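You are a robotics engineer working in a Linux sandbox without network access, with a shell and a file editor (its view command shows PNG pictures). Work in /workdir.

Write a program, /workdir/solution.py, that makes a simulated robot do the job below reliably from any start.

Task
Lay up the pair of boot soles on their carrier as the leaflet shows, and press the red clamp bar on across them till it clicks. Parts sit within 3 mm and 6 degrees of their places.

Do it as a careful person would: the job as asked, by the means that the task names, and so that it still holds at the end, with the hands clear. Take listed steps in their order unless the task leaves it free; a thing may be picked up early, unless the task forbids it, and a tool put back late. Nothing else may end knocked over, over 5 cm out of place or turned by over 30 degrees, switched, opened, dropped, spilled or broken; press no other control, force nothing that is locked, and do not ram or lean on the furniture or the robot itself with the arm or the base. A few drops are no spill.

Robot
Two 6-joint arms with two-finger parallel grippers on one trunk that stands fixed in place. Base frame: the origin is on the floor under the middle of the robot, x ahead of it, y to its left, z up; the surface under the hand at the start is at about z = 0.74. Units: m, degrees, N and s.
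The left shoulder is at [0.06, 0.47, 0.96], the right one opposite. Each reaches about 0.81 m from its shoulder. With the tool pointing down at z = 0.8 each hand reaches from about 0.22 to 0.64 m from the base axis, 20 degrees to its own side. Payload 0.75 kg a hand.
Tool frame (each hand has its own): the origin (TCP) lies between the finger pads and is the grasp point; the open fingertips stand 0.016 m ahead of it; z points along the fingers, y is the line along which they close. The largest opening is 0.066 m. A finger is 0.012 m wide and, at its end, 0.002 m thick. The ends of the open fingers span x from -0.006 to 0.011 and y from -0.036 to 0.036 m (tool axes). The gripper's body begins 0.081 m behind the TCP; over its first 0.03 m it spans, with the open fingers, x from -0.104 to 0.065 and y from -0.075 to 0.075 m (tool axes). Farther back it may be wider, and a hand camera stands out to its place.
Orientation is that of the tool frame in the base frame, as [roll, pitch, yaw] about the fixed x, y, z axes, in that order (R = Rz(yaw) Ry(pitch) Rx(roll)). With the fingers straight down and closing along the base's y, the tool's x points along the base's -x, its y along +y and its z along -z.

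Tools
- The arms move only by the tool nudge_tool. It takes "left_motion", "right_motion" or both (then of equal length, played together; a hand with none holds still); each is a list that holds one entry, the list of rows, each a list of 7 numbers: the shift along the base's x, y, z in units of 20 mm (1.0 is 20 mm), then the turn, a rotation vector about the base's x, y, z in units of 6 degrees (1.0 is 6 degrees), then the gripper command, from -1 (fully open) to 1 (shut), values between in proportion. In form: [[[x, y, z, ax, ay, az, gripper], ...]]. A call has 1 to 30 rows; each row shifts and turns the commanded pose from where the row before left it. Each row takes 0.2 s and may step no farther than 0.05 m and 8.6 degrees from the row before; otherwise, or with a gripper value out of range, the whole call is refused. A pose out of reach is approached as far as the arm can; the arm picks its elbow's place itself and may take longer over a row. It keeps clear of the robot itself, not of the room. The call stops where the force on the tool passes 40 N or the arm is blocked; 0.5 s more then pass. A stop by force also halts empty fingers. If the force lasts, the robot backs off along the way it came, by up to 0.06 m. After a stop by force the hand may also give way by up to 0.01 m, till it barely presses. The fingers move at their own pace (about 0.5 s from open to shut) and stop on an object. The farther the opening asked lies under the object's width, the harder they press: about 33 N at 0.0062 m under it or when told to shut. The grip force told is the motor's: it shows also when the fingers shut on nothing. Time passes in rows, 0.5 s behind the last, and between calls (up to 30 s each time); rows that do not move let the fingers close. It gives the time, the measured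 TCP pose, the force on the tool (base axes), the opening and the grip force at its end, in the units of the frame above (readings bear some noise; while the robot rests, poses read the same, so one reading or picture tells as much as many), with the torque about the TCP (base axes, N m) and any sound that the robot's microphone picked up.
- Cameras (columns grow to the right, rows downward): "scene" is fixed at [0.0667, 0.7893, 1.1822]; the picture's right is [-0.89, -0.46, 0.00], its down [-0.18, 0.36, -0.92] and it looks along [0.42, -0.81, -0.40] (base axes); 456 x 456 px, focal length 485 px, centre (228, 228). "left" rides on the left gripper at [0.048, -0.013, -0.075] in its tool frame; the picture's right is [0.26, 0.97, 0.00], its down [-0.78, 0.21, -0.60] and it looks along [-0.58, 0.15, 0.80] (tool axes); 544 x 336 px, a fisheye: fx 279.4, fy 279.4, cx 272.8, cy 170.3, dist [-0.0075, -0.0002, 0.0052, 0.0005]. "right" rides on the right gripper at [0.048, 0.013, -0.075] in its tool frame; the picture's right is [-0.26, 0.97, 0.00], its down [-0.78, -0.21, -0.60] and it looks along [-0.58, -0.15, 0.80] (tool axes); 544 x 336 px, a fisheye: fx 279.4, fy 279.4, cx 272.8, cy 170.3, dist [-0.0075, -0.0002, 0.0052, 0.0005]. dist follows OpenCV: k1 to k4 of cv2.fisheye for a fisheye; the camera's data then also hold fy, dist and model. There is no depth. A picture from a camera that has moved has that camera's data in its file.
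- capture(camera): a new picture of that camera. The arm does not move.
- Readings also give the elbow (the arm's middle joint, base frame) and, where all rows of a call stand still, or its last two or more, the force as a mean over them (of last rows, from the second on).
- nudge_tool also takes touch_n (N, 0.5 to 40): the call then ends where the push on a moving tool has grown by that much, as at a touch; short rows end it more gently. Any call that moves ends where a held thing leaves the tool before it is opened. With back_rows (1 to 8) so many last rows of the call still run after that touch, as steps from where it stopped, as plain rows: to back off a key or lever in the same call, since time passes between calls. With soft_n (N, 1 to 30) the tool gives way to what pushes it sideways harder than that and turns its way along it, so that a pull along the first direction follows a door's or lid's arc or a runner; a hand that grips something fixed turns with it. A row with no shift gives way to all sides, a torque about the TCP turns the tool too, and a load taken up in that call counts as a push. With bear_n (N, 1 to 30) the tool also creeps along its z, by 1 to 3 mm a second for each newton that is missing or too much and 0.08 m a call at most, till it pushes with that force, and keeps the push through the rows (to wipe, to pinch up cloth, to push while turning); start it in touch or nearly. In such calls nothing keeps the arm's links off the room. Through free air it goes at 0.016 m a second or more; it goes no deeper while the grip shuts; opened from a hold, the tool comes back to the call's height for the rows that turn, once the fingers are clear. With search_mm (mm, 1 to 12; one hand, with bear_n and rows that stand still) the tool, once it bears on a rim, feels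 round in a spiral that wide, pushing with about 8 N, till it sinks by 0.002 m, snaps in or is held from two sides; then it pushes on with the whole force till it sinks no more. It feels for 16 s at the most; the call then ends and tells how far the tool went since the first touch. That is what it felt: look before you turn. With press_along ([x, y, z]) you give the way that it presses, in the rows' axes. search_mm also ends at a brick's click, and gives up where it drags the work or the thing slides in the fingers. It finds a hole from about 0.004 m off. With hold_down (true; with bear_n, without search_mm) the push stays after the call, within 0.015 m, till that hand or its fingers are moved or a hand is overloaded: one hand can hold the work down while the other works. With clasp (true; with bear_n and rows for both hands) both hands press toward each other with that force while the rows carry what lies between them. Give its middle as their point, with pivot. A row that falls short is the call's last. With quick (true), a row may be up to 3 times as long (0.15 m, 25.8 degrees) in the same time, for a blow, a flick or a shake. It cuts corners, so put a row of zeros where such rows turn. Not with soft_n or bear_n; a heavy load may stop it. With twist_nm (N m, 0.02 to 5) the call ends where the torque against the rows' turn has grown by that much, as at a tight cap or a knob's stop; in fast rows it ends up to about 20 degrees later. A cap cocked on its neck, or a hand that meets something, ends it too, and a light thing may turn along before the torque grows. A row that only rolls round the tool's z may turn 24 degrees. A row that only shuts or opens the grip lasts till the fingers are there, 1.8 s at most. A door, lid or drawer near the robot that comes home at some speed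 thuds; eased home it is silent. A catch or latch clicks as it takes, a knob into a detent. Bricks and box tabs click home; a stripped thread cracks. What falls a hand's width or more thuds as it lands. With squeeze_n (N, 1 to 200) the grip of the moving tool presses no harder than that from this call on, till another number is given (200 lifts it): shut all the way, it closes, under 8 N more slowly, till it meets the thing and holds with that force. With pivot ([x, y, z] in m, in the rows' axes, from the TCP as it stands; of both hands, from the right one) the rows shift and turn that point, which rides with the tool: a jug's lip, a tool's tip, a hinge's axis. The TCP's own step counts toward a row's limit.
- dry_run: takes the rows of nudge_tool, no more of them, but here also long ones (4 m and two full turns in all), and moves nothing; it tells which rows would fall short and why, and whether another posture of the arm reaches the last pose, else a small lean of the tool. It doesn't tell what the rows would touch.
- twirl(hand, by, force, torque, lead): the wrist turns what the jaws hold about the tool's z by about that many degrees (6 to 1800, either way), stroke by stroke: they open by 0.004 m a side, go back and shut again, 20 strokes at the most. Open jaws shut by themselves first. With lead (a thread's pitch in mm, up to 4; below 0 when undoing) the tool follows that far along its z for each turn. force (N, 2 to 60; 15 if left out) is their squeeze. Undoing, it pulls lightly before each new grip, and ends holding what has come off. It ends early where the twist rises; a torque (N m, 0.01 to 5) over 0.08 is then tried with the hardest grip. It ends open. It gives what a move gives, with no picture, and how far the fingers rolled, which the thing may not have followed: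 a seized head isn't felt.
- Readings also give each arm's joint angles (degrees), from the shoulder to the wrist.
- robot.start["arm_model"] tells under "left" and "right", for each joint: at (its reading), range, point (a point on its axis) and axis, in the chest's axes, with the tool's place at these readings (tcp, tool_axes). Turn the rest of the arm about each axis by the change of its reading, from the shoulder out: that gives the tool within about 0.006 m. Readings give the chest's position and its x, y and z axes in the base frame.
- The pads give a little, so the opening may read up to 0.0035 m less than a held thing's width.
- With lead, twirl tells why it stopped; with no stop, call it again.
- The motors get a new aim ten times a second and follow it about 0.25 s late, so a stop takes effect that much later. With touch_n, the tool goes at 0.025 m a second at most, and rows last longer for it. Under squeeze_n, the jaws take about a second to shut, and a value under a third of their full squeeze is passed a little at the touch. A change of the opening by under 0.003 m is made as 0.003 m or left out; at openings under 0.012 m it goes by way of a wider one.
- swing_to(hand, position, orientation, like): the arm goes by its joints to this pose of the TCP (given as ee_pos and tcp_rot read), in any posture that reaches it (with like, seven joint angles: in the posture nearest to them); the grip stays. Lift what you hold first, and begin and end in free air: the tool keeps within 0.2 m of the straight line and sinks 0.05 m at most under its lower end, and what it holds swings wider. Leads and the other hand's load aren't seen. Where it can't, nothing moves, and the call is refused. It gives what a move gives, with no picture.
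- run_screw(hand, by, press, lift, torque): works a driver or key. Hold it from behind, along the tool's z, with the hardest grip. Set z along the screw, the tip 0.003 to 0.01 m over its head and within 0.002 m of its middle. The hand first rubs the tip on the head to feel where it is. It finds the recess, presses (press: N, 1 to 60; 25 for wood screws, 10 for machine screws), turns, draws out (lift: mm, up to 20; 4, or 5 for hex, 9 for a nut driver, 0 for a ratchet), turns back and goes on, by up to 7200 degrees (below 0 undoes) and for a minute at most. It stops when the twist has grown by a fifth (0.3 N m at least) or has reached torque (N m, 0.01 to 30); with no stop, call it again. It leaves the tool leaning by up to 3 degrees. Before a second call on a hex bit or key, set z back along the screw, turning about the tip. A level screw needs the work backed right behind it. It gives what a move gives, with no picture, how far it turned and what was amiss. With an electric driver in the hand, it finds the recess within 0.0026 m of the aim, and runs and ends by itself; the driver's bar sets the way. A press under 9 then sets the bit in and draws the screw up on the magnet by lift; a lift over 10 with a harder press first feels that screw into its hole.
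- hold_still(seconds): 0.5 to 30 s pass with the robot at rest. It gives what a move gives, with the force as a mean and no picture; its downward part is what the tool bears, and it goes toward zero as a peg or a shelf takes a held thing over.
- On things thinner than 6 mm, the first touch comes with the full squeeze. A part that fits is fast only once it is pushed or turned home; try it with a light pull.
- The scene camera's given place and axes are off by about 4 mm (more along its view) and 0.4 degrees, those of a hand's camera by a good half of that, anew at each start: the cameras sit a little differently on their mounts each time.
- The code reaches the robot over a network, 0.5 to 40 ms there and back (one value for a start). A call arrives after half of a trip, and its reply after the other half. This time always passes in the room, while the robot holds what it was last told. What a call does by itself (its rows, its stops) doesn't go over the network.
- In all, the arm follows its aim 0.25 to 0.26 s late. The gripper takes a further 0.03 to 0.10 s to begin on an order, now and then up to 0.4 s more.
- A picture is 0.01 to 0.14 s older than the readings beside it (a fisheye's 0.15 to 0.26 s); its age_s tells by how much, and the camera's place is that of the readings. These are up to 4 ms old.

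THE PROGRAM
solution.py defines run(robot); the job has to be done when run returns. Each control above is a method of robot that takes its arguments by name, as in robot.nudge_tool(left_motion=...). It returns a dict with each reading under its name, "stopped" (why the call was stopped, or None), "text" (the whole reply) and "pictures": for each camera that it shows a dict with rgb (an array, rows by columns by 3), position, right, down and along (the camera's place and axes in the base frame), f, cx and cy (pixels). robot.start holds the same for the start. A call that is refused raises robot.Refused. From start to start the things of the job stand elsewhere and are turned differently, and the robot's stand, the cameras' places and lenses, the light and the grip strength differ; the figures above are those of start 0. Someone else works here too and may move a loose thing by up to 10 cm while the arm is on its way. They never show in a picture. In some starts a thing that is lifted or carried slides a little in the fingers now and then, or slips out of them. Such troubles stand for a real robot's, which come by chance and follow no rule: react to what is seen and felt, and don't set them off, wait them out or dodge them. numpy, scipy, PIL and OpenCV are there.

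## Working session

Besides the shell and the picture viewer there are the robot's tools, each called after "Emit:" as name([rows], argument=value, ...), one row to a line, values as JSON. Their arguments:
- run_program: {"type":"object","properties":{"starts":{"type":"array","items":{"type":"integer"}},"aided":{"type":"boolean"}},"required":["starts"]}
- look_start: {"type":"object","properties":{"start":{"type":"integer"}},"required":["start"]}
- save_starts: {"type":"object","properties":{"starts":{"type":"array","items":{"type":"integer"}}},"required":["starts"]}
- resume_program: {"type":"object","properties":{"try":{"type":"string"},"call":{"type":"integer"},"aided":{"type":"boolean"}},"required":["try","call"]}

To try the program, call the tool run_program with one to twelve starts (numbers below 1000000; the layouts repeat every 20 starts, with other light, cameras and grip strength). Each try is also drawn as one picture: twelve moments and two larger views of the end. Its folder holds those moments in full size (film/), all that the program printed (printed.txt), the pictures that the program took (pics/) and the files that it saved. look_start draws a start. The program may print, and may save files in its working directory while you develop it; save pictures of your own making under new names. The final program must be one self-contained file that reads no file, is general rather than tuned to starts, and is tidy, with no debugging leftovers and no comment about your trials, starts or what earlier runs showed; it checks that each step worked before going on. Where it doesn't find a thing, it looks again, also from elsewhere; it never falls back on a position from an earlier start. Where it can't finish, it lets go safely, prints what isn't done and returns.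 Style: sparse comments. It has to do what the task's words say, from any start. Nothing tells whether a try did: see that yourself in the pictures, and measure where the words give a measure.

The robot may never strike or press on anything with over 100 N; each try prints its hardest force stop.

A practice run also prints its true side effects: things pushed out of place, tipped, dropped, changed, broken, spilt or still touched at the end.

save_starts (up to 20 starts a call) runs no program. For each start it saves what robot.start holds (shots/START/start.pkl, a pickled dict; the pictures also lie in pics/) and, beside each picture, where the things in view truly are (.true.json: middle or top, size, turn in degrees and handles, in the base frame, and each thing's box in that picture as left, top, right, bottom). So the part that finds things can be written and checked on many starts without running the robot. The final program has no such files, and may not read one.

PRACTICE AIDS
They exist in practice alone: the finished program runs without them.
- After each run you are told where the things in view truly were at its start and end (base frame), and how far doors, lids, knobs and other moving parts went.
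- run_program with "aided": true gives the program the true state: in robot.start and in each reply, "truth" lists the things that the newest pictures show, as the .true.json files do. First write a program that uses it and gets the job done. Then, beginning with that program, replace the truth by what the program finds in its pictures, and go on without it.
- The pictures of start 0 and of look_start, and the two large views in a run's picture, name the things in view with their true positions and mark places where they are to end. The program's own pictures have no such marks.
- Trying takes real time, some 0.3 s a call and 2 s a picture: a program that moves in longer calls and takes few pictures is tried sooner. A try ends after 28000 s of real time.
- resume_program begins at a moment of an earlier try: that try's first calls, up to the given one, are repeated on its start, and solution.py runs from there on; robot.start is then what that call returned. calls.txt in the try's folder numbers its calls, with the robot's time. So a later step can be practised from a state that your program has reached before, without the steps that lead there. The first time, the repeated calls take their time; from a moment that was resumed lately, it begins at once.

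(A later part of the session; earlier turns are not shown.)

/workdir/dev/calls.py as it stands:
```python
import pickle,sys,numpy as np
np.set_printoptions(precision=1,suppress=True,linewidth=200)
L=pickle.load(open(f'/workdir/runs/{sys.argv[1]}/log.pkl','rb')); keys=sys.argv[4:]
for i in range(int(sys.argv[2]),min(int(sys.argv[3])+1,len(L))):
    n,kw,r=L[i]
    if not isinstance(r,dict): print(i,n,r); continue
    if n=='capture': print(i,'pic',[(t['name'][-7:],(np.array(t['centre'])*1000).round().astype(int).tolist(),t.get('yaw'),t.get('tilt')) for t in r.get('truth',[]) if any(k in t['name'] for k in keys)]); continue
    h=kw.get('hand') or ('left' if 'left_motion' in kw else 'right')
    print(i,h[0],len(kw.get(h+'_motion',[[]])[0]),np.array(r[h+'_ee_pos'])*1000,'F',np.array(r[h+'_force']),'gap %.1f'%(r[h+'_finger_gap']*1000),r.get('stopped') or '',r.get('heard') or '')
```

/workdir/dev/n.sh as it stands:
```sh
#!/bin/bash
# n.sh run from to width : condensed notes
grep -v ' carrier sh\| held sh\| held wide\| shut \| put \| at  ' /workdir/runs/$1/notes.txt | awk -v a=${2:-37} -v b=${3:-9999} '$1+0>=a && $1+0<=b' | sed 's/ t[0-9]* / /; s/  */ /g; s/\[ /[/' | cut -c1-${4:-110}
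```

Emit:
run_program(starts=[120,121,122,123,124,126,129,133,135,137,138,139], aided=true)

```text
start 120: the program ran to its end; ended at 1205 s after 537 calls; force stops 0; side effects: none; picture: runs/027_start120/film.png
truly, at the start (base frame, m): sole carrier middle [0.488, 0.0, 0.769], turned -90.0 degrees; heel counter middle [0.35, 0.213, 0.775], turned 71.0 degrees; toe guard middle [0.613, 0.208, 0.766], turned -90.0 degrees; heel cushion middle [0.442, 0.195, 0.754], turned -113.0 degrees; nylon shank middle [0.478, 0.278, 0.754], turned -90.0 degrees; forefoot pad middle [0.533, 0.2, 0.754], turned -90.0 degrees; left insole middle [0.48, -0.39, 0.763], turned -87.0 degrees; heel counter middle [0.334, -0.235, 0.775], turned -85.0 degrees; toe guard middle [0.617, -0.225, 0.766], turned -69.0 degrees; heel cushion middle [0.438, -0.243, 0.754], turned 78.0 degrees; nylon shank middle [0.392, -0.327, 0.754], turned -104.0 degrees; forefoot pad middle [0.515, -0.208, 0.754], turned -87.0 degrees; right insole middle [0.487, 0.379, 0.763], turned -90.0 degrees; clamp bar middle [0.485, -0.462, 0.756], turned -177.0 degrees; sole parts board middle [0.488, 0.29, 0.75], turned -90.0 degrees; sole parts board middle [0.477, -0.32, 0.75], turned -87.0 degrees
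truly, at the end (base frame, m): sole carrier middle [0.489, 0.003, 0.769], turned -90.0 degrees; heel counter middle [0.371, 0.076, 0.798], turned -90.0 degrees; toe guard middle [0.605, 0.062, 0.789], turned -97.0 degrees; left insole middle [0.489, 0.067, 0.784], turned -90.0 degrees; heel counter middle [0.371, -0.071, 0.798], turned -89.0 degrees; toe guard middle [0.606, -0.055, 0.789], turned -83.0 degrees; right insole middle [0.488, -0.062, 0.784], turned -90.0 degrees; clamp bar middle [0.489, 0.003, 0.794], turned 90.0 degrees; sole parts board middle [0.477, -0.32, 0.75], turned -87.0 degrees; sole parts board middle [0.488, 0.29, 0.75], turned -90.0 degrees; orange t-shirt middle [0.506, -0.698, 0.784], its own corners (two of the hem, then the upper outer ends) [[0.6, -0.689, 0.744], [0.496, -0.717, 0.742], [0.587, -0.569, 0.752], [0.575, -0.757, 0.741]], the middle of its top edge [0.396, -0.665, 0.744], 12% lying open
Both soles are laid up and the clamp bar has clicked.

start 121: the program ran to its end; ended at 1183 s after 506 calls; force stops 0; side effects: none; picture: runs/027_start121/film.png
truly, at the start (base frame, m): sole carrier middle [0.538, -0.05, 0.769], turned -90.0 degrees; heel counter middle [0.396, 0.161, 0.775], turned 35.0 degrees; toe guard middle [0.69, 0.163, 0.765], turned 176.0 degrees; heel cushion middle [0.498, 0.131, 0.754], turned -25.0 degrees; nylon shank middle [0.56, 0.228, 0.754], turned -94.0 degrees; forefoot pad middle [0.583, 0.15, 0.754], turned -90.0 degrees; left insole middle [0.537, -0.429, 0.763], turned -90.0 degrees; heel counter middle [0.43, -0.272, 0.775], turned 78.0 degrees; toe guard middle [0.714, -0.285, 0.764], turned -98.0 degrees; heel cushion middle [0.532, -0.279, 0.754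], turned 85.0 degrees; nylon shank middle [0.528, -0.328, 0.754], turned -90.0 degrees; forefoot pad middle [0.619, -0.246, 0.754], turned -176.0 degrees; right insole middle [0.537, 0.329, 0.763], turned -90.0 degrees; clamp bar middle [0.573, -0.514, 0.756], turned -178.0 degrees; sole parts board middle [0.538, -0.36, 0.75], turned -90.0 degrees; sole parts board middle [0.538, 0.24, 0.75], turned -90.0 degrees
truly, at the end (base frame, m): sole carrier middle [0.512, -0.053, 0.769], turned -90.0 degrees; heel counter middle [0.394, 0.021, 0.798], turned -90.0 degrees; toe guard middle [0.629, 0.004, 0.789], turned -96.0 degrees; left insole middle [0.51, 0.011, 0.784], turned -90.0 degrees; heel counter middle [0.393, -0.127, 0.798], turned -90.0 degrees; toe guard middle [0.628, -0.112, 0.789], turned -84.0 degrees; right insole middle [0.51, -0.118, 0.784], turned -90.0 degrees; clamp bar middle [0.512, -0.053, 0.794], turned 90.0 degrees; sole parts board middle [0.538, -0.36, 0.75], turned -90.0 degrees; sole parts board middle [0.538, 0.24, 0.75], turned -90.0 degrees; orange t-shirt middle [0.556, -0.748, 0.784], its own corners (two of the hem, then the upper outer ends) [[0.65, -0.739, 0.744], [0.546, -0.767, 0.742], [0.637, -0.619, 0.752], [0.625, -0.807, 0.741]], the middle of its top edge [0.446, -0.715, 0.744], 12% lying open
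Both soles are laid up and the clamp bar has clicked.

start 122: the program ran to its end; ended at 1478 s after 695 calls; force stops 0; side effects: none; picture: runs/027_start122/film.png
truly, at the start (base frame, m): sole carrier middle [0.488, 0.0, 0.769], turned -90.0 degrees; heel counter middle [0.306, 0.216, 0.772], turned 90.0 degrees; toe guard middle [0.613, 0.208, 0.766], turned -90.0 degrees; heel cushion middle [0.433, 0.175, 0.754], turned -123.0 degrees; nylon shank middle [0.505, 0.285, 0.754], turned 119.0 degrees; forefoot pad middle [0.532, 0.211, 0.754], turned 170.0 degrees; left insole middle [0.487, -0.379, 0.763], turned -90.0 degrees; heel counter middle [0.32, -0.196, 0.775], turned 99.0 degrees; toe guard middle [0.659, -0.201, 0.764], turned 177.0 degrees; heel cushion middle [0.458, -0.195, 0.754], turned -90.0 degrees; nylon shank middle [0.454, -0.289, 0.754], turned -173.0 degrees; forefoot pad middle [0.541, -0.244, 0.754], turned 165.0 degrees; right insole middle [0.487, 0.379, 0.763], turned -90.0 degrees; clamp bar middle [0.488, -0.452, 0.756], turned 180.0 degrees; sole parts board middle [0.488, -0.31, 0.75], turned -90.0 degrees; sole parts board middle [0.488, 0.29, 0.75], turned -90.0 degrees
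truly, at the end (base frame, m): sole carrier middle [0.486, -0.001, 0.769], turned -90.0 degrees; heel counter middle [0.369, 0.073, 0.798], turned -89.0 degrees; toe guard middle [0.603, 0.058, 0.789], turned -96.0 degrees; left insole middle [0.485, 0.065, 0.784], turned -90.0 degrees; heel counter middle [0.369, -0.074, 0.798], turned -90.0 degrees; toe guard middle [0.603, -0.059, 0.789], turned -84.0 degrees; right insole middle [0.486, -0.065, 0.784], turned -90.0 degrees; clamp bar middle [0.486, -0.001, 0.794], turned 90.0 degrees; sole parts board middle [0.488, 0.29, 0.75], turned -90.0 degrees; sole parts board middle [0.488, -0.309, 0.75], turned -90.0 degrees; orange t-shirt middle [0.506, -0.698, 0.784], its own corners (two of the hem, then the upper outer ends) [[0.6, -0.689, 0.744], [0.496, -0.717, 0.742], [0.587, -0.569, 0.752], [0.575, -0.757, 0.741]], the middle of its top edge [0.396, -0.665, 0.744], 12% lying open
Both soles are laid up and the clamp bar has clicked.

start 123: the program ran to its end; ended at 1848 s after 828 calls; force stops 0; side effects: none; picture: runs/027_start123/film.png
truly, at the start (base frame, m): sole carrier middle [0.488, 0.1, 0.769], turned -90.0 degrees; heel counter middle [0.342, 0.3, 0.775], turned -149.0 degrees; toe guard middle [0.632, 0.324, 0.766], turned -73.0 degrees; heel cushion middle [0.449, 0.28, 0.754], turned 79.0 degrees; nylon shank middle [0.494, 0.377, 0.754], turned 117.0 degrees; forefoot pad middle [0.533, 0.3, 0.754], turned -90.0 degrees; left insole middle [0.488, -0.279, 0.763], turned -90.0 degrees; heel counter middle [0.377, -0.15, 0.775], turned -178.0 degrees; toe guard middle [0.613, -0.108, 0.766], turned -90.0 degrees; heel cushion middle [0.43, -0.077, 0.754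], turned -42.0 degrees; nylon shank middle [0.652, -0.22, 0.754], turned 172.0 degrees; forefoot pad middle [0.533, -0.1, 0.754], turned -90.0 degrees; right insole middle [0.487, 0.479, 0.763], turned -90.0 degrees; clamp bar middle [0.5, -0.363, 0.756], turned -1.0 degrees; sole parts board middle [0.488, -0.21, 0.75], turned -90.0 degrees; sole parts board middle [0.488, 0.39, 0.75], turned -90.0 degrees
truly, at the end (base frame, m): sole carrier middle [0.487, 0.096, 0.769], turned -91.0 degrees; heel counter middle [0.371, 0.172, 0.798], turned -91.0 degrees; toe guard middle [0.605, 0.153, 0.789], turned -98.0 degrees; left insole middle [0.488, 0.161, 0.784], turned -91.0 degrees; heel counter middle [0.368, 0.024, 0.798], turned -91.0 degrees; toe guard middle [0.603, 0.035, 0.789], turned -84.0 degrees; right insole middle [0.487, 0.031, 0.784], turned -91.0 degrees; clamp bar middle [0.487, 0.096, 0.794], turned 89.0 degrees; sole parts board middle [0.488, 0.39, 0.75], turned -90.0 degrees; orange t-shirt middle [0.506, -0.597, 0.784], its own corners (two of the hem, then the upper outer ends) [[0.601, -0.589, 0.744], [0.496, -0.617, 0.742], [0.587, -0.468, 0.752], [0.575, -0.657, 0.741]], the middle of its top edge [0.396, -0.565, 0.744], 12% lying open; sole parts board middle [0.488, -0.21, 0.75], turned -90.0 degrees
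Both soles are laid up and the clamp bar has clicked.

start 124: the program ran to its end; ended at 1120 s after 500 calls; force stops 0; side effects: none; picture: runs/027_start124/film.png
truly, at the start (base frame, m): sole carrier middle [0.488, -0.05, 0.769], turned -90.0 degrees; heel counter middle [0.33, 0.181, 0.773], turned -173.0 degrees; toe guard middle [0.613, 0.158, 0.766], turned -90.0 degrees; heel cushion middle [0.458, 0.145, 0.754], turned -90.0 degrees; nylon shank middle [0.478, 0.228, 0.754], turned -90.0 degrees; forefoot pad middle [0.533, 0.15, 0.754], turned -90.0 degrees; left insole middle [0.5, -0.44, 0.763], turned -93.0 degrees; heel counter middle [0.352, -0.256, 0.775], turned 33.0 degrees; toe guard middle [0.661, -0.245, 0.765], turned 177.0 degrees; heel cushion middle [0.479, -0.255, 0.754], turned -92.0 degrees; nylon shank middle [0.534, -0.385, 0.754], turned -93.0 degrees; forefoot pad middle [0.554, -0.263, 0.754], turned -92.0 degrees; right insole middle [0.487, 0.329, 0.763], turned -90.0 degrees; clamp bar middle [0.498, -0.513, 0.756], turned 178.0 degrees; sole parts board middle [0.488, 0.24, 0.75], turned -90.0 degrees; sole parts board middle [0.504, -0.371, 0.75], turned -92.0 degrees
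truly, at the end (base frame, m): sole carrier middle [0.488, -0.048, 0.769], turned -90.0 degrees; heel counter middle [0.37, 0.026, 0.798], turned -90.0 degrees; toe guard middle [0.604, 0.012, 0.789], turned -96.0 degrees; left insole middle [0.488, 0.018, 0.784], turned -90.0 degrees; heel counter middle [0.371, -0.122, 0.798], turned -90.0 degrees; toe guard middle [0.605, -0.106, 0.789], turned -83.0 degrees; right insole middle [0.487, -0.113, 0.784], turned -90.0 degrees; clamp bar middle [0.488, -0.048, 0.794], turned 91.0 degrees; sole parts board middle [0.504, -0.371, 0.75], turned -93.0 degrees; sole parts board middle [0.488, 0.24, 0.75], turned -90.0 degrees; orange t-shirt middle [0.507, -0.747, 0.784], its own corners (two of the hem, then the upper outer ends) [[0.601, -0.739, 0.744], [0.496, -0.767, 0.742], [0.587, -0.618, 0.752], [0.576, -0.807, 0.741]], the middle of its top edge [0.396, -0.715, 0.744], 12% lying open; edge fence middle [0.593, 0.702, 0.769], turned -180.0 degrees
Both soles are laid up and the clamp bar has clicked.

start 126: the program ran to its end; ended at 1184 s after 532 calls; force stops 0; side effects: none; picture: runs/027_start126/film.png
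truly, at the start (base frame, m): sole carrier middle [0.538, 0.05, 0.769], turned -90.0 degrees; heel counter middle [0.413, 0.271, 0.775], turned 76.0 degrees; toe guard middle [0.663, 0.258, 0.766], turned -90.0 degrees; heel cushion middle [0.508, 0.245, 0.754], turned -90.0 degrees; nylon shank middle [0.528, 0.328, 0.754], turned -90.0 degrees; forefoot pad middle [0.583, 0.25, 0.754], turned -90.0 degrees; left insole middle [0.548, -0.336, 0.763], turned -89.0 degrees; heel counter middle [0.411, -0.161, 0.775], turned -167.0 degrees; toe guard middle [0.693, -0.175, 0.766], turned 117.0 degrees; heel cushion middle [0.525, -0.191, 0.754], turned -54.0 degrees; nylon shank middle [0.442, -0.275, 0.754], turned 86.0 degrees; forefoot pad middle [0.59, -0.156, 0.754], turned -89.0 degrees; right insole middle [0.537, 0.429, 0.763], turned -90.0 degrees; clamp bar middle [0.55, -0.409, 0.756], turned -179.0 degrees; sole parts board middle [0.538, 0.34, 0.75], turned -90.0 degrees
truly, at the end (base frame, m): sole carrier middle [0.508, 0.056, 0.769], turned -89.0 degrees; heel counter middle [0.389, 0.128, 0.798], turned -90.0 degrees; toe guard middle [0.623, 0.115, 0.789], turned -96.0 degrees; left insole middle [0.506, 0.12, 0.784], turned -89.0 degrees; heel counter middle [0.391, -0.02, 0.798], turned -89.0 degrees; toe guard middle [0.625, -0.002, 0.789], turned -83.0 degrees; right insole middle [0.507, -0.01, 0.784], turned -90.0 degrees; clamp bar middle [0.508, 0.056, 0.794], turned -90.0 degrees; sole parts board middle [0.538, 0.34, 0.75], turned -90.0 degrees; sole parts board middle [0.547, -0.267, 0.75], turned -89.0 degrees; orange t-shirt middle [0.557, -0.647, 0.784], its own corners (two of the hem, then the upper outer ends) [[0.651, -0.639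, 0.744], [0.546, -0.667, 0.742], [0.637, -0.518, 0.752], [0.625, -0.707, 0.741]], the middle of its top edge [0.446, -0.615, 0.744], 12% lying open
Both soles are laid up and the clamp bar has clicked.

start 129: the program ran to its end; ended at 1214 s after 544 calls; force stops 0; side effects: none; picture: runs/027_start129/film.png
truly, at the start (base frame, m): sole carrier middle [0.488, 0.0, 0.769], turned -90.0 degrees; heel counter middle [0.32, 0.202, 0.773], turned 166.0 degrees; toe guard middle [0.613, 0.208, 0.766], turned -90.0 degrees; heel cushion middle [0.458, 0.195, 0.754], turned -90.0 degrees; nylon shank middle [0.478, 0.278, 0.754], turned -90.0 degrees; forefoot pad middle [0.533, 0.2, 0.754], turned -90.0 degrees; left insole middle [0.487, -0.379, 0.763], turned -90.0 degrees; heel counter middle [0.35, -0.22, 0.775], turned 52.0 degrees; toe guard middle [0.627, -0.252, 0.766], turned 12.0 degrees; heel cushion middle [0.465, -0.219, 0.754], turned -80.0 degrees; nylon shank middle [0.469, -0.301, 0.754], turned -160.0 degrees; forefoot pad middle [0.533, -0.2, 0.754], turned -90.0 degrees; right insole middle [0.487, 0.379, 0.763], turned -90.0 degrees; clamp bar middle [0.488, -0.452, 0.756], turned -180.0 degrees; sole parts board middle [0.488, 0.29, 0.75], turned -90.0 degrees; sole parts board middle [0.488, -0.31, 0.75], turned -90.0 degrees
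truly, at the end (base frame, m): sole carrier middle [0.488, 0.0, 0.769], turned -90.0 degrees; heel counter middle [0.37, 0.074, 0.798], turned -89.0 degrees; toe guard middle [0.605, 0.059, 0.789], turned -97.0 degrees; left insole middle [0.487, 0.066, 0.784], turned -90.0 degrees; heel counter middle [0.37, -0.074, 0.798], turned -91.0 degrees; toe guard middle [0.605, -0.059, 0.789], turned -83.0 degrees; right insole middle [0.488, -0.066, 0.784], turned -90.0 degrees; clamp bar middle [0.488, 0.0, 0.794], turned 91.0 degrees; sole parts board middle [0.488, -0.31, 0.75], turned -90.0 degrees; sole parts board middle [0.488, 0.29, 0.75], turned -90.0 degrees; orange t-shirt middle [0.506, -0.698, 0.784], its own corners (two of the hem, then the upper outer ends) [[0.6, -0.689, 0.744], [0.496, -0.717, 0.742], [0.587, -0.569, 0.752], [0.575, -0.757, 0.741]], the middle of its top edge [0.396, -0.665, 0.744], 12% lying open
Both soles are laid up and the clamp bar has clicked.

start 133: the program ran to its end; ended at 1425 s after 642 calls; force stops 0; side effects: none; picture: runs/027_start133/film.png
truly, at the start (base frame, m): sole carrier middle [0.538, 0.0, 0.769], turned -90.0 degrees; heel counter middle [0.401, 0.231, 0.775], turned 149.0 degrees; toe guard middle [0.663, 0.208, 0.766], turned -90.0 degrees; heel cushion middle [0.508, 0.195, 0.754], turned -90.0 degrees; nylon shank middle [0.528, 0.278, 0.754], turned -90.0 degrees; forefoot pad middle [0.583, 0.2, 0.754], turned -90.0 degrees; left insole middle [0.537, -0.379, 0.763], turned -90.0 degrees; heel counter middle [0.418, -0.205, 0.775], turned -90.0 degrees; toe guard middle [0.705, -0.247, 0.766], turned 72.0 degrees; heel cushion middle [0.515, -0.175, 0.754], turned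 127.0 degrees; nylon shank middle [0.549, -0.282, 0.754], turned -135.0 degrees; forefoot pad middle [0.583, -0.2, 0.754], turned -90.0 degrees; right insole middle [0.537, 0.379, 0.763], turned -90.0 degrees; clamp bar middle [0.538, -0.452, 0.756], turned -180.0 degrees; sole parts board middle [0.538, -0.31, 0.75], turned -90.0 degrees; sole parts board middle [0.538, 0.29, 0.75], turned -90.0 degrees
truly, at the end (base frame, m): sole carrier middle [0.505, -0.003, 0.769], turned -90.0 degrees; heel counter middle [0.387, 0.071, 0.798], turned -89.0 degrees; toe guard middle [0.621, 0.057, 0.789], turned -97.0 degrees; left insole middle [0.503, 0.062, 0.784], turned -90.0 degrees; heel counter middle [0.388, -0.077, 0.798], turned -90.0 degrees; toe guard middle [0.622, -0.06, 0.789], turned -84.0 degrees; right insole middle [0.504, -0.068, 0.784], turned -90.0 degrees; clamp bar middle [0.505, -0.003, 0.794], turned 90.0 degrees; sole parts board middle [0.538, -0.31, 0.75], turned -90.0 degrees; sole parts board middle [0.538, 0.29, 0.75], turned -90.0 degrees; orange t-shirt middle [0.556, -0.698, 0.784], its own corners (two of the hem, then the upper outer ends) [[0.65, -0.689, 0.744], [0.546, -0.717, 0.742], [0.637, -0.569, 0.752], [0.625, -0.757, 0.741]], the middle of its top edge [0.446, -0.665, 0.744], 12% lying open
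Both soles are laid up and the clamp bar has clicked.

start 135: the program ran to its end; ended at 1172 s after 529 calls; force stops 0; side effects: none; picture: runs/027_start135/film.png
truly, at the start (base frame, m): sole carrier middle [0.488, 0.1, 0.769], turned -90.0 degrees; heel counter middle [0.341, 0.334, 0.775], turned -112.0 degrees; toe guard middle [0.613, 0.308, 0.766], turned -90.0 degrees; heel cushion middle [0.458, 0.295, 0.754], turned -90.0 degrees; nylon shank middle [0.488, 0.394, 0.754], turned -121.0 degrees; forefoot pad middle [0.533, 0.3, 0.754], turned -90.0 degrees; left insole middle [0.487, -0.279, 0.763], turned -90.0 degrees; heel counter middle [0.334, -0.111, 0.775], turned -77.0 degrees; toe guard middle [0.647, -0.146, 0.763], turned -47.0 degrees; heel cushion middle [0.418, -0.129, 0.754], turned -15.0 degrees; nylon shank middle [0.478, -0.178, 0.754], turned -90.0 degrees; forefoot pad middle [0.533, -0.1, 0.754], turned -90.0 degrees; right insole middle [0.487, 0.479, 0.763], turned -90.0 degrees; clamp bar middle [0.488, -0.352, 0.756], turned -180.0 degrees; sole parts board middle [0.488, 0.39, 0.75], turned -90.0 degrees; sole parts board middle [0.488, -0.21, 0.75], turned -90.0 degrees
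truly, at the end (base frame, m): sole carrier middle [0.499, 0.098, 0.769], turned -91.0 degrees; heel counter middle [0.382, 0.173, 0.798], turned -90.0 degrees; toe guard middle [0.617, 0.156, 0.789], turned -96.0 degrees; left insole middle [0.499, 0.163, 0.784], turned -90.0 degrees; heel counter middle [0.381, 0.025, 0.798], turned -92.0 degrees; toe guard middle [0.615, 0.039, 0.789], turned -84.0 degrees; right insole middle [0.498, 0.033, 0.784], turned -90.0 degrees; clamp bar middle [0.499, 0.098, 0.794], turned -90.0 degrees; sole parts board middle [0.488, 0.39, 0.75], turned -90.0 degrees; orange t-shirt middle [0.506, -0.598, 0.784], its own corners (two of the hem, then the upper outer ends) [[0.6, -0.589, 0.744], [0.496, -0.617, 0.742], [0.587, -0.469, 0.752], [0.575, -0.657, 0.741]], the middle of its top edge [0.396, -0.565, 0.744], 12% lying open; sole parts board middle [0.488, -0.21, 0.75], turned -90.0 degrees
Both soles are laid up and the clamp bar has clicked.

start 137: the program ran to its end; ended at 1973 s after 910 calls; force stops 0; side effects: none; picture: runs/027_start137/film.png
truly, at the start (base frame, m): sole carrier middle [0.588, -0.05, 0.769], turned -90.0 degrees; heel counter middle [0.472, 0.206, 0.775], turned 63.0 degrees; toe guard middle [0.713, 0.158, 0.766], turned -90.0 degrees; heel cushion middle [0.558, 0.145, 0.754], turned -90.0 degrees; nylon shank middle [0.609, 0.241, 0.754], turned -166.0 degrees; forefoot pad middle [0.633, 0.15, 0.754], turned -90.0 degrees; left insole middle [0.604, -0.44, 0.763], turned -90.0 degrees; heel counter middle [0.483, -0.25, 0.775], turned -3.0 degrees; toe guard middle [0.747, -0.297, 0.766], turned -103.0 degrees; heel cushion middle [0.576, -0.256, 0.754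], turned -90.0 degrees; nylon shank middle [0.535, -0.345, 0.754], turned -110.0 degrees; forefoot pad middle [0.651, -0.261, 0.754], turned -90.0 degrees; right insole middle [0.587, 0.329, 0.763], turned -90.0 degrees; clamp bar middle [0.604, -0.513, 0.756], turned 180.0 degrees; sole parts board middle [0.605, -0.371, 0.75], turned -90.0 degrees; sole parts board middle [0.588, 0.24, 0.75], turned -90.0 degrees
truly, at the end (base frame, m): sole carrier middle [0.559, -0.06, 0.769], turned -91.0 degrees; heel counter middle [0.442, 0.015, 0.798], turned -91.0 degrees; toe guard middle [0.53, 0.184, 0.766], turned -32.0 degrees; heel cushion middle [0.456, 0.015, 0.777], turned -45.0 degrees; nylon shank middle [0.538, 0.015, 0.777], turned -93.0 degrees; forefoot pad middle [0.629, 0.004, 0.777], turned -98.0 degrees; left insole middle [0.604, -0.44, 0.763], turned -90.0 degrees; heel counter middle [0.44, -0.132, 0.798], turned -90.0 degrees; toe guard middle [0.747, -0.297, 0.766], turned -103.0 degrees; heel cushion middle [0.454, -0.132, 0.777], turned -91.0 degrees; nylon shank middle [0.535, -0.134, 0.777], turned -88.0 degrees; forefoot pad middle [0.627, -0.125, 0.777], turned -84.0 degrees; right insole middle [0.588, 0.329, 0.763], turned -90.0 degrees; clamp bar middle [0.604, -0.513, 0.756], turned 180.0 degrees; sole parts board middle [0.605, -0.371, 0.75], turned -90.0 degrees; sole parts board middle [0.588, 0.24, 0.75], turned -90.0 degrees
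Stopped: the left toe guard cannot be brought to its place.
Not done: lay the left toe guard, lay the right toe guard, lay the left insole, lay the right insole, lay the clamp bar, press the clamp bar on

start 138: the program ran to its end; ended at 1405 s after 649 calls; force stops 0; side effects: none; picture: runs/027_start138/film.png
truly, at the start (base frame, m): sole carrier middle [0.538, 0.05, 0.769], turned -90.0 degrees; heel counter middle [0.418, 0.255, 0.775], turned -90.0 degrees; toe guard middle [0.663, 0.258, 0.766], turned -90.0 degrees; heel cushion middle [0.513, 0.237, 0.754], turned 44.0 degrees; nylon shank middle [0.528, 0.328, 0.754], turned -90.0 degrees; forefoot pad middle [0.583, 0.25, 0.754], turned -90.0 degrees; left insole middle [0.576, -0.354, 0.763], turned -90.0 degrees; heel counter middle [0.414, -0.172, 0.773], turned 11.0 degrees; toe guard middle [0.703, -0.184, 0.766], turned -90.0 degrees; heel cushion middle [0.547, -0.17, 0.754], turned -90.0 degrees; nylon shank middle [0.522, -0.268, 0.754], turned 131.0 degrees; forefoot pad middle [0.622, -0.175, 0.754], turned -90.0 degrees; right insole middle [0.537, 0.429, 0.763], turned -90.0 degrees; clamp bar middle [0.577, -0.427, 0.756], turned 180.0 degrees; sole parts board middle [0.538, 0.34, 0.75], turned -90.0 degrees; sole parts board middle [0.577, -0.285, 0.75], turned -90.0 degrees
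truly, at the end (base frame, m): sole carrier middle [0.51, 0.053, 0.769], turned -89.0 degrees; heel counter middle [0.391, 0.126, 0.798], turned -89.0 degrees; toe guard middle [0.626, 0.114, 0.789], turned -96.0 degrees; left insole middle [0.507, 0.119, 0.784], turned -89.0 degrees; heel counter middle [0.393, -0.022, 0.798], turned -89.0 degrees; toe guard middle [0.627, -0.003, 0.789], turned -82.0 degrees; right insole middle [0.51, -0.01, 0.784], turned -89.0 degrees; clamp bar middle [0.51, 0.053, 0.794], turned -89.0 degrees; sole parts board middle [0.538, 0.34, 0.75], turned -90.0 degrees; sole parts board middle [0.577, -0.285, 0.75], turned -90.0 degrees; orange t-shirt middle [0.556, -0.648, 0.784], its own corners (two of the hem, then the upper outer ends) [[0.65, -0.639, 0.744], [0.546, -0.667, 0.742], [0.637, -0.519, 0.752], [0.625, -0.707, 0.741]], the middle of its top edge [0.446, -0.615, 0.744], 12% lying open
Both soles are laid up and the clamp bar has clicked.

start 139: the program ran to its end; ended at 1401 s after 628 calls; force stops 0; side effects: none; picture: runs/027_start139/film.png
truly, at the start (base frame, m): sole carrier middle [0.488, -0.05, 0.769], turned -90.0 degrees; heel counter middle [0.349, 0.226, 0.775], turned 96.0 degrees; toe guard middle [0.613, 0.158, 0.766], turned -90.0 degrees; heel cushion middle [0.389, 0.129, 0.754], turned 142.0 degrees; nylon shank middle [0.525, 0.214, 0.754], turned 75.0 degrees; forefoot pad middle [0.533, 0.15, 0.754], turned -90.0 degrees; left insole middle [0.487, -0.429, 0.763], turned -90.0 degrees; heel counter middle [0.325, -0.285, 0.775], turned 108.0 degrees; toe guard middle [0.661, -0.292, 0.763], turned -5.0 degrees; heel cushion middle [0.454, -0.269, 0.754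], turned -169.0 degrees; nylon shank middle [0.44, -0.348, 0.754], turned -106.0 degrees; forefoot pad middle [0.533, -0.25, 0.754], turned -90.0 degrees; right insole middle [0.487, 0.329, 0.763], turned -90.0 degrees; clamp bar middle [0.421, -0.528, 0.754], turned 170.0 degrees; sole parts board middle [0.488, -0.36, 0.75], turned -90.0 degrees; sole parts board middle [0.488, 0.24, 0.75], turned -90.0 degrees
truly, at the end (base frame, m): sole carrier middle [0.486, -0.048, 0.769], turned -89.0 degrees; heel counter middle [0.367, 0.025, 0.798], turned -89.0 degrees; toe guard middle [0.602, 0.012, 0.789], turned -95.0 degrees; left insole middle [0.484, 0.017, 0.784], turned -89.0 degrees; heel counter middle [0.369, -0.123, 0.798], turned -89.0 degrees; toe guard middle [0.603, -0.105, 0.789], turned -83.0 degrees; right insole middle [0.487, -0.112, 0.784], turned -90.0 degrees; clamp bar middle [0.486, -0.048, 0.794], turned -89.0 degrees; sole parts board middle [0.488, -0.36, 0.75], turned -90.0 degrees; sole parts board middle [0.489, 0.24, 0.75], turned -90.0 degrees; orange t-shirt middle [0.506, -0.748, 0.784], its own corners (two of the hem, then the upper outer ends) [[0.6, -0.739, 0.744], [0.496, -0.767, 0.742], [0.587, -0.619, 0.752], [0.575, -0.807, 0.741]], the middle of its top edge [0.396, -0.715, 0.744], 12% lying open; edge fence middle [0.593, 0.702, 0.769], turned -180.0 degrees
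Both soles are laid up and the clamp bar has clicked.
```

```bash
cd /workdir; python3 dev/s.py '027*' | cut -c1-1300; python3 dev/fin.py '027*'; grep -h GONE runs/027*/notes.txt
```

```text
== 027_start120
36 lehecu l10 p1. | 64 rihecu r10 p1. | 88 lesh l15 l15 p1. | 133 rish r10 p1. | 158 lefopa l25 p1. | 179 rifopa r25 p1. | 206 leheco l10 p3. | 259 riheco r10 p1. | 281 letogu l35 p1. | 304 ritogu r35 p1........ i[2.3 -1.3 -1.4 w0.8].. i[6.4 -2.4 -1.3 w0.7] i[4.4 -2.1 -2.4 w0.8]. | 348 lein r-15 <357 SLIP>......... i[4.6 -1.4 -0.7 w0.7]. r25 p1 l0 p1. | 436 riin l20 p1 r0 p1... | 497 clba r25 p1. | 520 reach 15 {528 snap} 25.
== 027_start121
 | 36 reach | 40 post | 47 lehecu l10 p1. | 76 rihecu r10 p2. | 105 lesh l20 p1. | 129 rish r10 p1. | 154 lefopa l35 p1. | 183 rifopa r25 p1. | 215 leheco l10 p1. | 238 riheco r10 p1. | 264 letogu l35 p1 l40 p1. | 308 ritogu r45 p2...... i[0.1 -0.5 2.9 w0.9] i[0.2 -0.3 2.5 w0.8] i[0.3 -0.2 2.0 w0.8].... | 358 lehecu l-50(inf). <369 there is no way to take the left heel cushion> | 371 lein r-25 p1. | 400 riin l40 p1 r0 p1.... | 467 clba r15 p1. | 492 reach 15 {497 snap} 25.
== 027_start122
36 lehecu l10 p2. | 66 rihecu r10 p3. | 107 lesh l15 p1. | 133 rish r10 p6. | 202 lefopa l25 p1. | 229 rifopa r25 <235 SLIP> r40 p1 r35 <260 SLIP> r40 r25 <281 SLIP> r35 p1 r40 p3. | 353 leheco l10 p1. | 380 riheco r10 p4. | 427 letogu l30 p1. | 452 ritogu r40 p1........... | 494 lein r20 p1 l0 p1. | 537 riin l20 p1 r0 p1 i[1.9 2.2 6.4 w0.8] i[2.6 2.3 5.7 w0.8] <584 the right insole does not sit in its place> r0 p1.... | 627 clba r25 p6. | 677 reach 15 {685 snap} 25.
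== 027_start123
36 lehecu l10 p2. | 69 rihecu r10 p2. | 102 lesh l15 p1. | 128 rish r35 p5. | 188 lefopa l10 p2. | 227 rifopa r15 p1 r40 p1 <266 SLIP> r40 p5. | 365 leheco l10 p2. | 399 riheco r10 p6. | 469 letogu l20 <477 SLIP> l25 p2. | 519 ritogu r35 p1........... | 558 lein r35(9.4) <570 SLIP>.... i[0.9 -0.1 4.4 w0.9] i[0.9 -0.1 4.4 w0.9]... | 610 rihecu l-50(inf). <623 there is no way to take the right heel cushion> | 625 lein l15 p2. | 656 riin l-10 <665 SLIP>....... l15 <710 SLIP>........ l15 p1.. | 788 clba r30 p1. | 812 reach 15 {819 snap} 25.
== 027_start124
36 lehecu l10 p1. | 61 rihecu r10 p1. | 81 lesh l15 p1. | 108 rish r10(27.2) <121 the fingers missed the right shank> r20(27.8) p2. | 153 lefopa l35 p3. | 206 rifopa r20 p1. | 228 leheco l10 p2. | 260 riheco r10 p1. | 285 letogu l40 p2. | 319 ritogu r35 p1........... | 359 lein r-20 p2. | 404 riin l30 p1 r0 p1... | 464 clba r15 p1. | 486 reach 15 {491 snap} 25.
== 027_start126
 | 36 reach | 42 post | 49 lehecu l10 p1. | 71 rihecu r10 p1. | 91 lesh l10 p3. | 130 rish r15 p1. | 161 lefopa l20 p2. | 190 rifopa r25 p1 r40 p1. | 240 leheco l10 p1. | 263 riheco r10 p1. | 290 letogu l30 p1. | 313 ritogu r35 p1 r45 p4.......... i[3.0 -0.1 0.7 w0.7]. | 390 lein r25(9.3) p1 l-5 p1. | 433 riin l-20 p1... | 478 clba r10 p1 r40 p1. | 516 reach 15 {523 snap} 25.
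== 027_start129
36 lehecu l10 p2. | 78 rihecu r10 p1. | 101 lesh l15 | 115 reach l40(20.9) p1. | 156 rish r10 p2. | 191 lefopa l25 p1. | 216 rifopa r25 p1. | 243 leheco l10 p1. | 266 riheco r10 p1. | 291 letogu l35 p2. | 323 ritogu r20 p1 r35 p2........... | 383 lein r-15 p1 l0 p1. | 430 riin l-15 p1 r0 p1 r0 p1... | 507 clba r25 p1. | 530 reach 15 {535 snap} 25.
== 027_start133
 | 36 reach | 40 post | 47 lehecu l10 p1. | 71 rihecu r10 p1. | 93 lesh l15 | 107 reach l15(17.0) p3. | 165 rish r10 p2. | 198 lefopa l30 p1 <225 SLIP> <229 SLIP> l35 p2 <288 SLIP>. | 310 rifopa r30 p1. | 335 leheco l10 p1. | 361 riheco r10 p1. | 383 letogu l40 p1. | 412 ritogu r25 p1 r40 p2...... i[-0.5 0.2 2.0 w0.8].... i[2.6 -0.2 0.1 w0.7]. | 485 lein r25(9.4) p1 l0 p1. | 535 riin l25 p1 r0 p1... | 596 clba r20 p2. | 624 reach 15 {629 snap} 25 i[0.5 3.3 -0.3 w0.9].
== 027_start135
36 lehecu l10 p1. | 57 rihecu r10 r10 p5. | 118 lesh l15 p5. | 168 rish r25 p1. | 198 lefopa l10 p1. | 221 rifopa r15 p1 l35 p1. | 271 leheco l10 p1. | 292 riheco r10 p2. | 323 letogu l20 p2. | 355 ritogu r40 p1. i[-0.2 0.7 2.6 w0.8].......... | 403 lein r35(10.0) p1 l15 p1. | 446 riin l-10 p1.... | 487 clba r35 p1. | 512 reach 15 {519 snap} 25.
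== 027_start137
 | 36 reach | 40 post | 47 lehecu l10 p1. | 76 rihecu r10 p1. | 101 lesh l30 p5. | 167 rish r10 p1. | 192 lefopa l25(21.6) p1 l-50(16.0) p1. | 236 rifopa r30 p1. | 262 leheco l10 p1. | 288 riheco r10 p2. | 319 letogu l40(18.8) p1 l-50(12.4) p1 l-50(12.4) p1 l-50(12.4) p1 l-50(12.4) p1 <404 the left toe guard cannot be brought to its place> l-50(12.4) p1 l-50(12.4) p1 l-50(12.4) <453 the left toe guard is not seen in the hand> l-50(14.0) p1 l-50(14.0) p1 l-50(14.0) p1 l-50(14.0) p1 l-50(14.0) p1 <553 the left toe guard cannot be brought to its place> l-50(14.1) <562 the left toe guard is not seen in the hand> l-50(15.5) p1 l-50(15.5) p1 l-50(15.5) p1 l-50(15.5) p1 l-50(15.5) p1 <661 the left toe guard cannot be brought to its place> l-50(15.5) p1 l-50(15.5) l-50(15.5) p1 l-50(15.5) p1 l-50(15.5) p1 l-50(15.5) p1 <745 the left toe guard cannot be brought to its place> l-50(15.7) p1 l-50(15.7) p1 l-50(15.7) p1 l-50(15.7) p1 l-50(15.7) p1 <827 the left toe guard cannot be brought to its place> l-50(15.6) p1 l-50(15.6) p1 l-50(15.6) p1 l-50(15.6) p1 l-50(15.6) p1 <909 the left toe guard cannot be brought to its place>
== 027_start138
 | 36 reach | 42 post | 49 lehecu l10 p1. | 77 rihecu r10 p1. | 100 lesh l10 p1. | 126 rish r20 p4. | 193 lefopa l25 p1. | 227 rifopa r40 p5. | 297 leheco l10 p1. | 324 riheco r10 <333 the right heel counter is not seen in the hand> r10 p4. | 398 letogu l30 p1. | 418 ritogu r35 p1 r45 p1........... | 480 lein r25(9.2) p1 l5 p1. | 528 riin l0 p1 l30 p1... | 592 clba r10 p1 r40 p1. | 633 reach 15 {640 snap} 25.
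== 027_start139
36 lehecu l10 p1. | 56 rihecu r10 p2. | 94 lesh l10 | 109 reach l15 p1. | 154 rish r10 r10 p2. | 210 lefopa l35 <218 SLIP> l35 l35 p3 <276 SLIP> l35 p1. | 318 rifopa r25 p2. | 349 leheco l10 p1. | 370 riheco r10 p1. | 392 letogu l40 p1. | 415 ritogu r20 p1 r25 p3........... | 489 lein r-20 p2. | 520 riin l25 p1 r0 p1... | 577 clba r-5 p3. | 613 reach 15 {618 snap} 25.
027_start120 
027_start121 lgua(0.0 -2.0 0.0 y0 t0 @505)
027_start122 
027_start123 rins(2.1 0.0 0.0 y0 t0 @827)
027_start124 
027_start126 lgua(-1.0 -2.0 0.0 y-0 t0 @531)
027_start129 
027_start133 rgua(0.0 2.0 0.0 y-0 t0 @640)
027_start135 rgua(0.0 2.0 0.0 y0 t0 @528)
027_start137 lgua(-1.0 -1.0 3.0 y-4 t1 @453) rgua MISSING lins MISSING rins MISSING  bar MISSING
027_start138 rins(-0.1 2.0 0.0 y0 t0 @648)
027_start139 
158 t389 GONE  clamp bar
```

```bash
cd /workdir; for r in 129:100:135 133:92:125 139:93:130; do IFS=: read s a b <<<$r; echo == $s; dev/n.sh 027_start$s $a $b 150; python3 dev/calls.py 027_start$s $a $b shank | grep pic | cut -c1-120 | uniq -f2; done
```

```text
== 129
101 right heel cushion sh0.89 n120 [0.5 -0.35 0.53 0.13 -0.03 -0.01 0.89 0.13]
101 inspect [0.5 -0.35 0.53 0.13 -0.03 -0.01 0.89]
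101 plan left shank left 0.2 15
105 left shank sh0.12 n110 [1.15 -4.81 -2.09 0.01 -0.08 -1.86 0. 0.26]
111 left shank sh0.96 n282 [-1.91 -0.02 0.99 -0.07 0.25 -4.32 0.96 0.26]
111 left shank sh0.96 n282 [0.59 -0.02 9.96 -0.07 0.24 5.68 0.96 0.25]
111 left shank sh0.84 n274 [9.22 -0.41 1.09 -0.04 -0.01 5.74 0.84 0.04]
115 left shank sh0.83 n220 [-0.3 0.6 -2.14 0.25 -0.22 0.15 0.83 0.19]
115 left shank sh0.84 n220 [-0.13 0.55 -1.09 -29.75 -3.4 -0.2 0.84 60.25]
115 reach left 1.0 5.608864248006313 0
125 left shank sh0.83 n295 [-1.98 -0.66 0.45 -0.05 -0.04 -4.64 0.83 0.06]
125 left shank sh0.81 n292 [-1.92 -3.01 9.21 0. 0.14 -4.43 0.81 0.14]
125 left shank sh0.69 n298 [6.86 1.28 0.54 0.02 -0.18 5.35 0.69 0.18]
129 left shank sh0.94 n183 [0.27 -0.08 0.66 0.16 0.07 -0.1 0.94 0.12]
129 left shank sh0.69 n191 [1.23 -3.33 -3.08 -0.2 -0.02 0.11 0.69 89.91]
129 plan left shank left 20.9 40
132 left shank sh0.91 n110 [0.11 -0.6 -0.62 -0.54 -0.41 0.32 0.91 0.57]
101 pic [('n shank', [478, 278, 754], -90.0, 0), ('n shank', [469, -301, 754], -160.0, 0)]
105 pic [('n shank', [399, 298, 754], -84.0, 0), ('n shank', [469, -301, 754], -160.0, 0)]
120 pic [('n shank', [397, 321, 754], -85.0, 0), ('n shank', [469, -301, 754], -160.0, 0)]
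== 133
93 right heel cushion sh0.83 n120 [-0.6 -0.42 1.09 0.95 0.12 -0.11 0.83 0.96]
93 inspect [-0.6 -0.42 1.09 0.95 0.12 -0.11 0.83]
93 plan left shank left 0.2 15
97 left shank sh0.21 n110 [1.18 0.3 0.5 0.05 -0.02 -0.12 0. 0.28]
103 left shank sh0.89 n221 [-6.12 0.31 -0.2 -0.18 -0.33 -0.17 0.89 0.37]
103 left shank sh0.89 n221 [-1.16 0.35 8.63 -0.2 -0.44 -0.16 0.89 0.49]
103 left shank sh0.88 n221 [8.68 0.31 -0.15 -0.18 -0.32 -0.15 0.88 0.37]
107 left shank sh0.77 n220 [0.5 0.03 -0.14 0.23 0.18 0.64 0.77 0.16]
107 left shank sh0.83 n220 [0. 0.36 0.54 -20.73 -1.38 -0.81 0.83 69.33]
107 reach left 1.0 0.37445415365573353 0
117 left shank sh0.83 n294 [1.16 1.86 0.27 0.5 -0.21 -0.9 0.83 0.55]
117 left shank sh0.82 n294 [-1.34 -3.14 9.24 0.5 -0.2 -0.9 0.82 0.54]
121 left shank sh0.92 n185 [0.36 0.16 0.11 0.31 0.44 0.06 0.92 0.84]
121 left shank sh0.71 n192 [-0.43 -3.11 -2.77 -0.25 -0.24 0.18 0.71 90.55]
121 plan left shank left 17.0 15
123 left shank sh0.87 n110 [1.18 -0.04 -0.44 -0.26 0.21 -0.25 0.87 0.69]
93 pic [('n shank', [528, 278, 754], -90.0, 0), ('n shank', [549, -282, 754], -135.0, 0)]
97 pic [('n shank', [433, 309, 754], -89.0, 0), ('n shank', [549, -282, 754], -135.0, 0)]
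112 pic [('n shank', [433, 321, 754], -91.0, 0), ('n shank', [549, -282, 754], -135.0, 0)]
== 139
94 right heel cushion sh0.87 n120 [-0.65 0.43 1.23 -0.87 -0.47 -0.08 0.87 0.99]
94 inspect [-0.65 0.43 1.23 -0.87 -0.47 -0.08 0.87]
94 plan left shank left 0.4 10
98 left shank sh0.02 n110 [0.5 3.24 0.08 -0. -0. 6.05 0. 0.27]
105 left shank sh0.95 n256 [-2.09 0.65 0.71 0.1 0.05 -3.7 0.95 0.11]
105 left shank sh0.95 n256 [0.41 0.64 9.67 0.08 0. -3.7 0.95 0.08]
109 left shank sh0.76 n220 [-0.49 -0.17 -0.04 -0.02 -0.16 -0.2 0.76 0.14]
109 left shank sh0.78 n220 [0.32 0.63 -0.21 -20.48 5.21 -0.12 0.78 111.03]
109 reach left 1.0 -13.789041746112687 0
119 left shank sh0.87 n330 [-1.01 1.1 0.52 0.77 -0.14 -3.74 0.87 0.78]
119 left shank sh0.87 n330 [-1.01 1.09 9.49 0.75 -0.14 -3.73 0.87 0.77]
123 left shank sh0.85 n220 [-0.2 -0.77 0.54 0.31 0.11 -0.2 0.85 1.08]
123 left shank sh0.72 n220 [0.36 -1.85 -0.27 -0.18 -0.39 0.29 0.72 89.02]
123 plan left shank left 0.3 15
126 left shank sh0.90 n110 [0.06 0.18 -0.51 0.17 -0.01 0.19 0.9 1.25]
94 pic [('n shank', [525, 214, 754], 75.0, 0), ('n shank', [440, -348, 754], -106.0, 0)]
98 pic [('n shank', [440, 197, 754], 76.0, 0), ('n shank', [440, -348, 754], -106.0, 0)]
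114 pic [('n shank', [436, 183, 754], 76.0, 0), ('n shank', [440, -348, 754], -106.0, 0)]
```

```bash
cd /workdir; grep -v ' carrier sh\| held sh\| held wide\| shut \| at  \| dry ' runs/027_start137/notes.txt | awk '$1+0>=190 && $1+0<=470' | sed 's/ t[0-9]* / /; s/  */ /g; s/\[ /[/' | cut -c1-120; python3 dev/tplan.py 17:29 17:36 17:45
```

```text
192 right shank sh0.92 n220 [-0.27 -0.08 0.14 0.23 0.03 0.6 0.92 0.23]
192 inspect [-0.27 -0.08 0.14 0.23 0.03 0.6 0.92]
192 plan left forefoot pad left 21.6 25
196 left forefoot pad sh0.89 n96 [-1.97 1.69 1.36 0.24 -0. 0.5 0.89 0.21]
204 put 18.6 False
211 poke [0.9 -0.09 -0.03 1.14 2.15 2.54 0.2 ]
215 plan left forefoot pad left 16.0 -50
218 left forefoot pad sh0.80 n96 [0.22 -0.28 -1.49 -0.95 -0.33 0.18 0.8 0.98]
223 put 1.8 True
229 poke [0.59 0.05 0.29 1.03 1.15 1.95 0.3 ]
236 left forefoot pad sh0.91 n153 [-0.26 0.84 0.14 -0.25 -0. -0.25 0.91 0.25]
236 inspect [-0.26 0.84 0.14 -0.25 -0. -0.25 0.91]
236 plan right forefoot pad right 4.4 30
241 right forefoot pad sh0.88 n96 [0.91 1.63 0.57 0.03 0.09 0.31 0.88 0.24]
248 put 0.7 True
255 poke [-0.15 0.53 1.02 0.12 3.01 4.14 0.3 ]
262 right forefoot pad sh0.82 n192 [-0.21 -0.68 0.85 1.52 -0.02 0.29 0.82 1.52]
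262 inspect [-0.21 -0.68 0.85 1.52 -0.02 0.29 0.82]
262 plan left heel counter left 0.5 10
265 left heel counter sh0.86 n141 [-1.11 1.59 -0.83 0.48 -0.3 -0.23 0.86 0.2 ]
270 put 0.0 True
280 poke [0.21 -0.04 -0.09 0.22 0.88 1.06 -0.6 ]
288 left heel counter sh0.90 n221 [0.14 -0.31 -0.8 -0.01 -0.09 -0.91 0.9 0.09]
288 inspect [0.14 -0.31 -0.8 -0.01 -0.09 -0.91 0.9 ]
288 plan right heel counter right 0.5 10
291 right heel counter sh0.84 n186 [-0.27 0.92 -0.18 -0.41 0.34 0.47 0.84 0.25]
296 put 0.0 True
303 poke [-0.48 0.72 -0.02 0.87 3.52 3.85 0. ]
312 poke [-0.74 0.53 -0.22 0.89 1.77 1.86 -1.3 ]
319 right heel counter sh0.84 n248 [0.56 -0.48 0.52 0.13 0.65 1.48 0.84 0.66]
319 inspect [0.56 -0.48 0.52 0.13 0.65 1.48 0.84]
319 plan left toe guard left 18.8 40
323 left toe guard sh0.77 n157 [-2.5 1.18 1.66 0.27 1.53 -0.28 0.77 0.46]
328 put 15.4 False
335 poke [-1.78 -4.98 -0.45 5.15 -1.58 0.35 -0.7 ]
339 plan left toe guard left 12.4 -50
342 left toe guard sh0.77 n158 [2.8 2.29 -0.02 0.51 -0.29 -2.23 0.77 0.93]
347 put 15.3 False
352 poke [-2.67 -0.25 1.27 3.6 -0.12 3.96 -0.9 ]
356 plan left toe guard left 12.4 -50
358 left toe guard sh0.77 n164 [5.36 1.88 -2.59 1.31 -2.72 -4.26 0.77 0.71]
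363 put 15.3 False
368 poke [-2.93 0.28 1.23 3.85 0.27 3.59 -0.2 ]
372 plan left toe guard left 12.4 -50
374 left toe guard sh0.77 n163 [5.66 1.63 -2.63 0.81 -2.39 -4.23 0.77 0.83]
379 put 15.3 False
384 poke [-0.7 -1.39 -0.15 1.54 0.54 0.86 -0.8 ]
388 plan left toe guard left 12.4 -50
390 left toe guard sh0.76 n161 [4.57 1.67 -1.47 -0.45 -0.01 -3.23 0.76 0.59]
395 put 15.3 False
400 poke [-2.1 -0.18 0.91 2.78 0.28 3.44 0.1 ]
404 TROUBLE the left toe guard cannot be brought to its place
406 plan left toe guard left 12.4 -50
408 left toe guard sh0.78 n163 [5.55 1.85 -2.28 0.75 -2.1 -4.15 0.78 0.77]
413 put 15.3 False
418 poke [-1.11 -0.36 0.07 1.16 2.67 3.12 1.1 ]
422 plan left toe guard left 12.4 -50
424 left toe guard sh0.78 n160 [4.84 -0. -3.16 -0.35 0.03 -4.18 0.78 0.6 ]
429 put 15.3 False
434 poke [-1.11 0.05 -0.17 1.24 0.79 0.97 0.9 ]
438 plan left toe guard left 12.4 -50
440 left toe guard sh0.77 n150 [4.09 1.15 -1.22 -0.59 0.28 -2.33 0.77 0.61]
445 put 1.8 True
453 TROUBLE the left toe guard is not seen in the hand
466 left toe guard sh0.83 n396 [1.94 -0.52 -1.38 -0.33 -0.68 -4.04 0.83 0.75]
466 left toe guard sh0.83 n396 [1.9 -0.51 -13.45 -0.33 -0.82 -4.05 0.83 0.88]
470 left toe guard sh0.75 n362 [0.01 -0.52 1.55 -0.1 0.76 0.11 0.75 0.46]
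[480, 480, 280, 280, 271, 271, 350, 350, 452, 452, 158, 158, 269] 519
17 [559 -50] 0.2l10 0.2r10 0.8l30 0.2r10 21.6l25l-50 5.1r20r35 0.5l10 0.5r10 19.4l45l-50 2.4r40 21.9r-25l30l5l30 14.9l40r20r-0 3.0r-20 12s
17 [552 -50] 0.2l10 0.2r10 0.7l30 0.2r10 18.8l25l-45 4.6r25 0.5l10 0.5r10 11.1l45l45 2.1r40 9.4r-0r35 13.3l40r20r-0 2.4r-20 9s
17 [543 -50] 0.2l10 0.2r10 0.6l25 0.2r10 11.1l35l40 3.8r25 0.5l10 0.5r10 10.3l45l45 2.0r40 8.6r-0r35 11.5l45r-0 2.1r-20 6s
```

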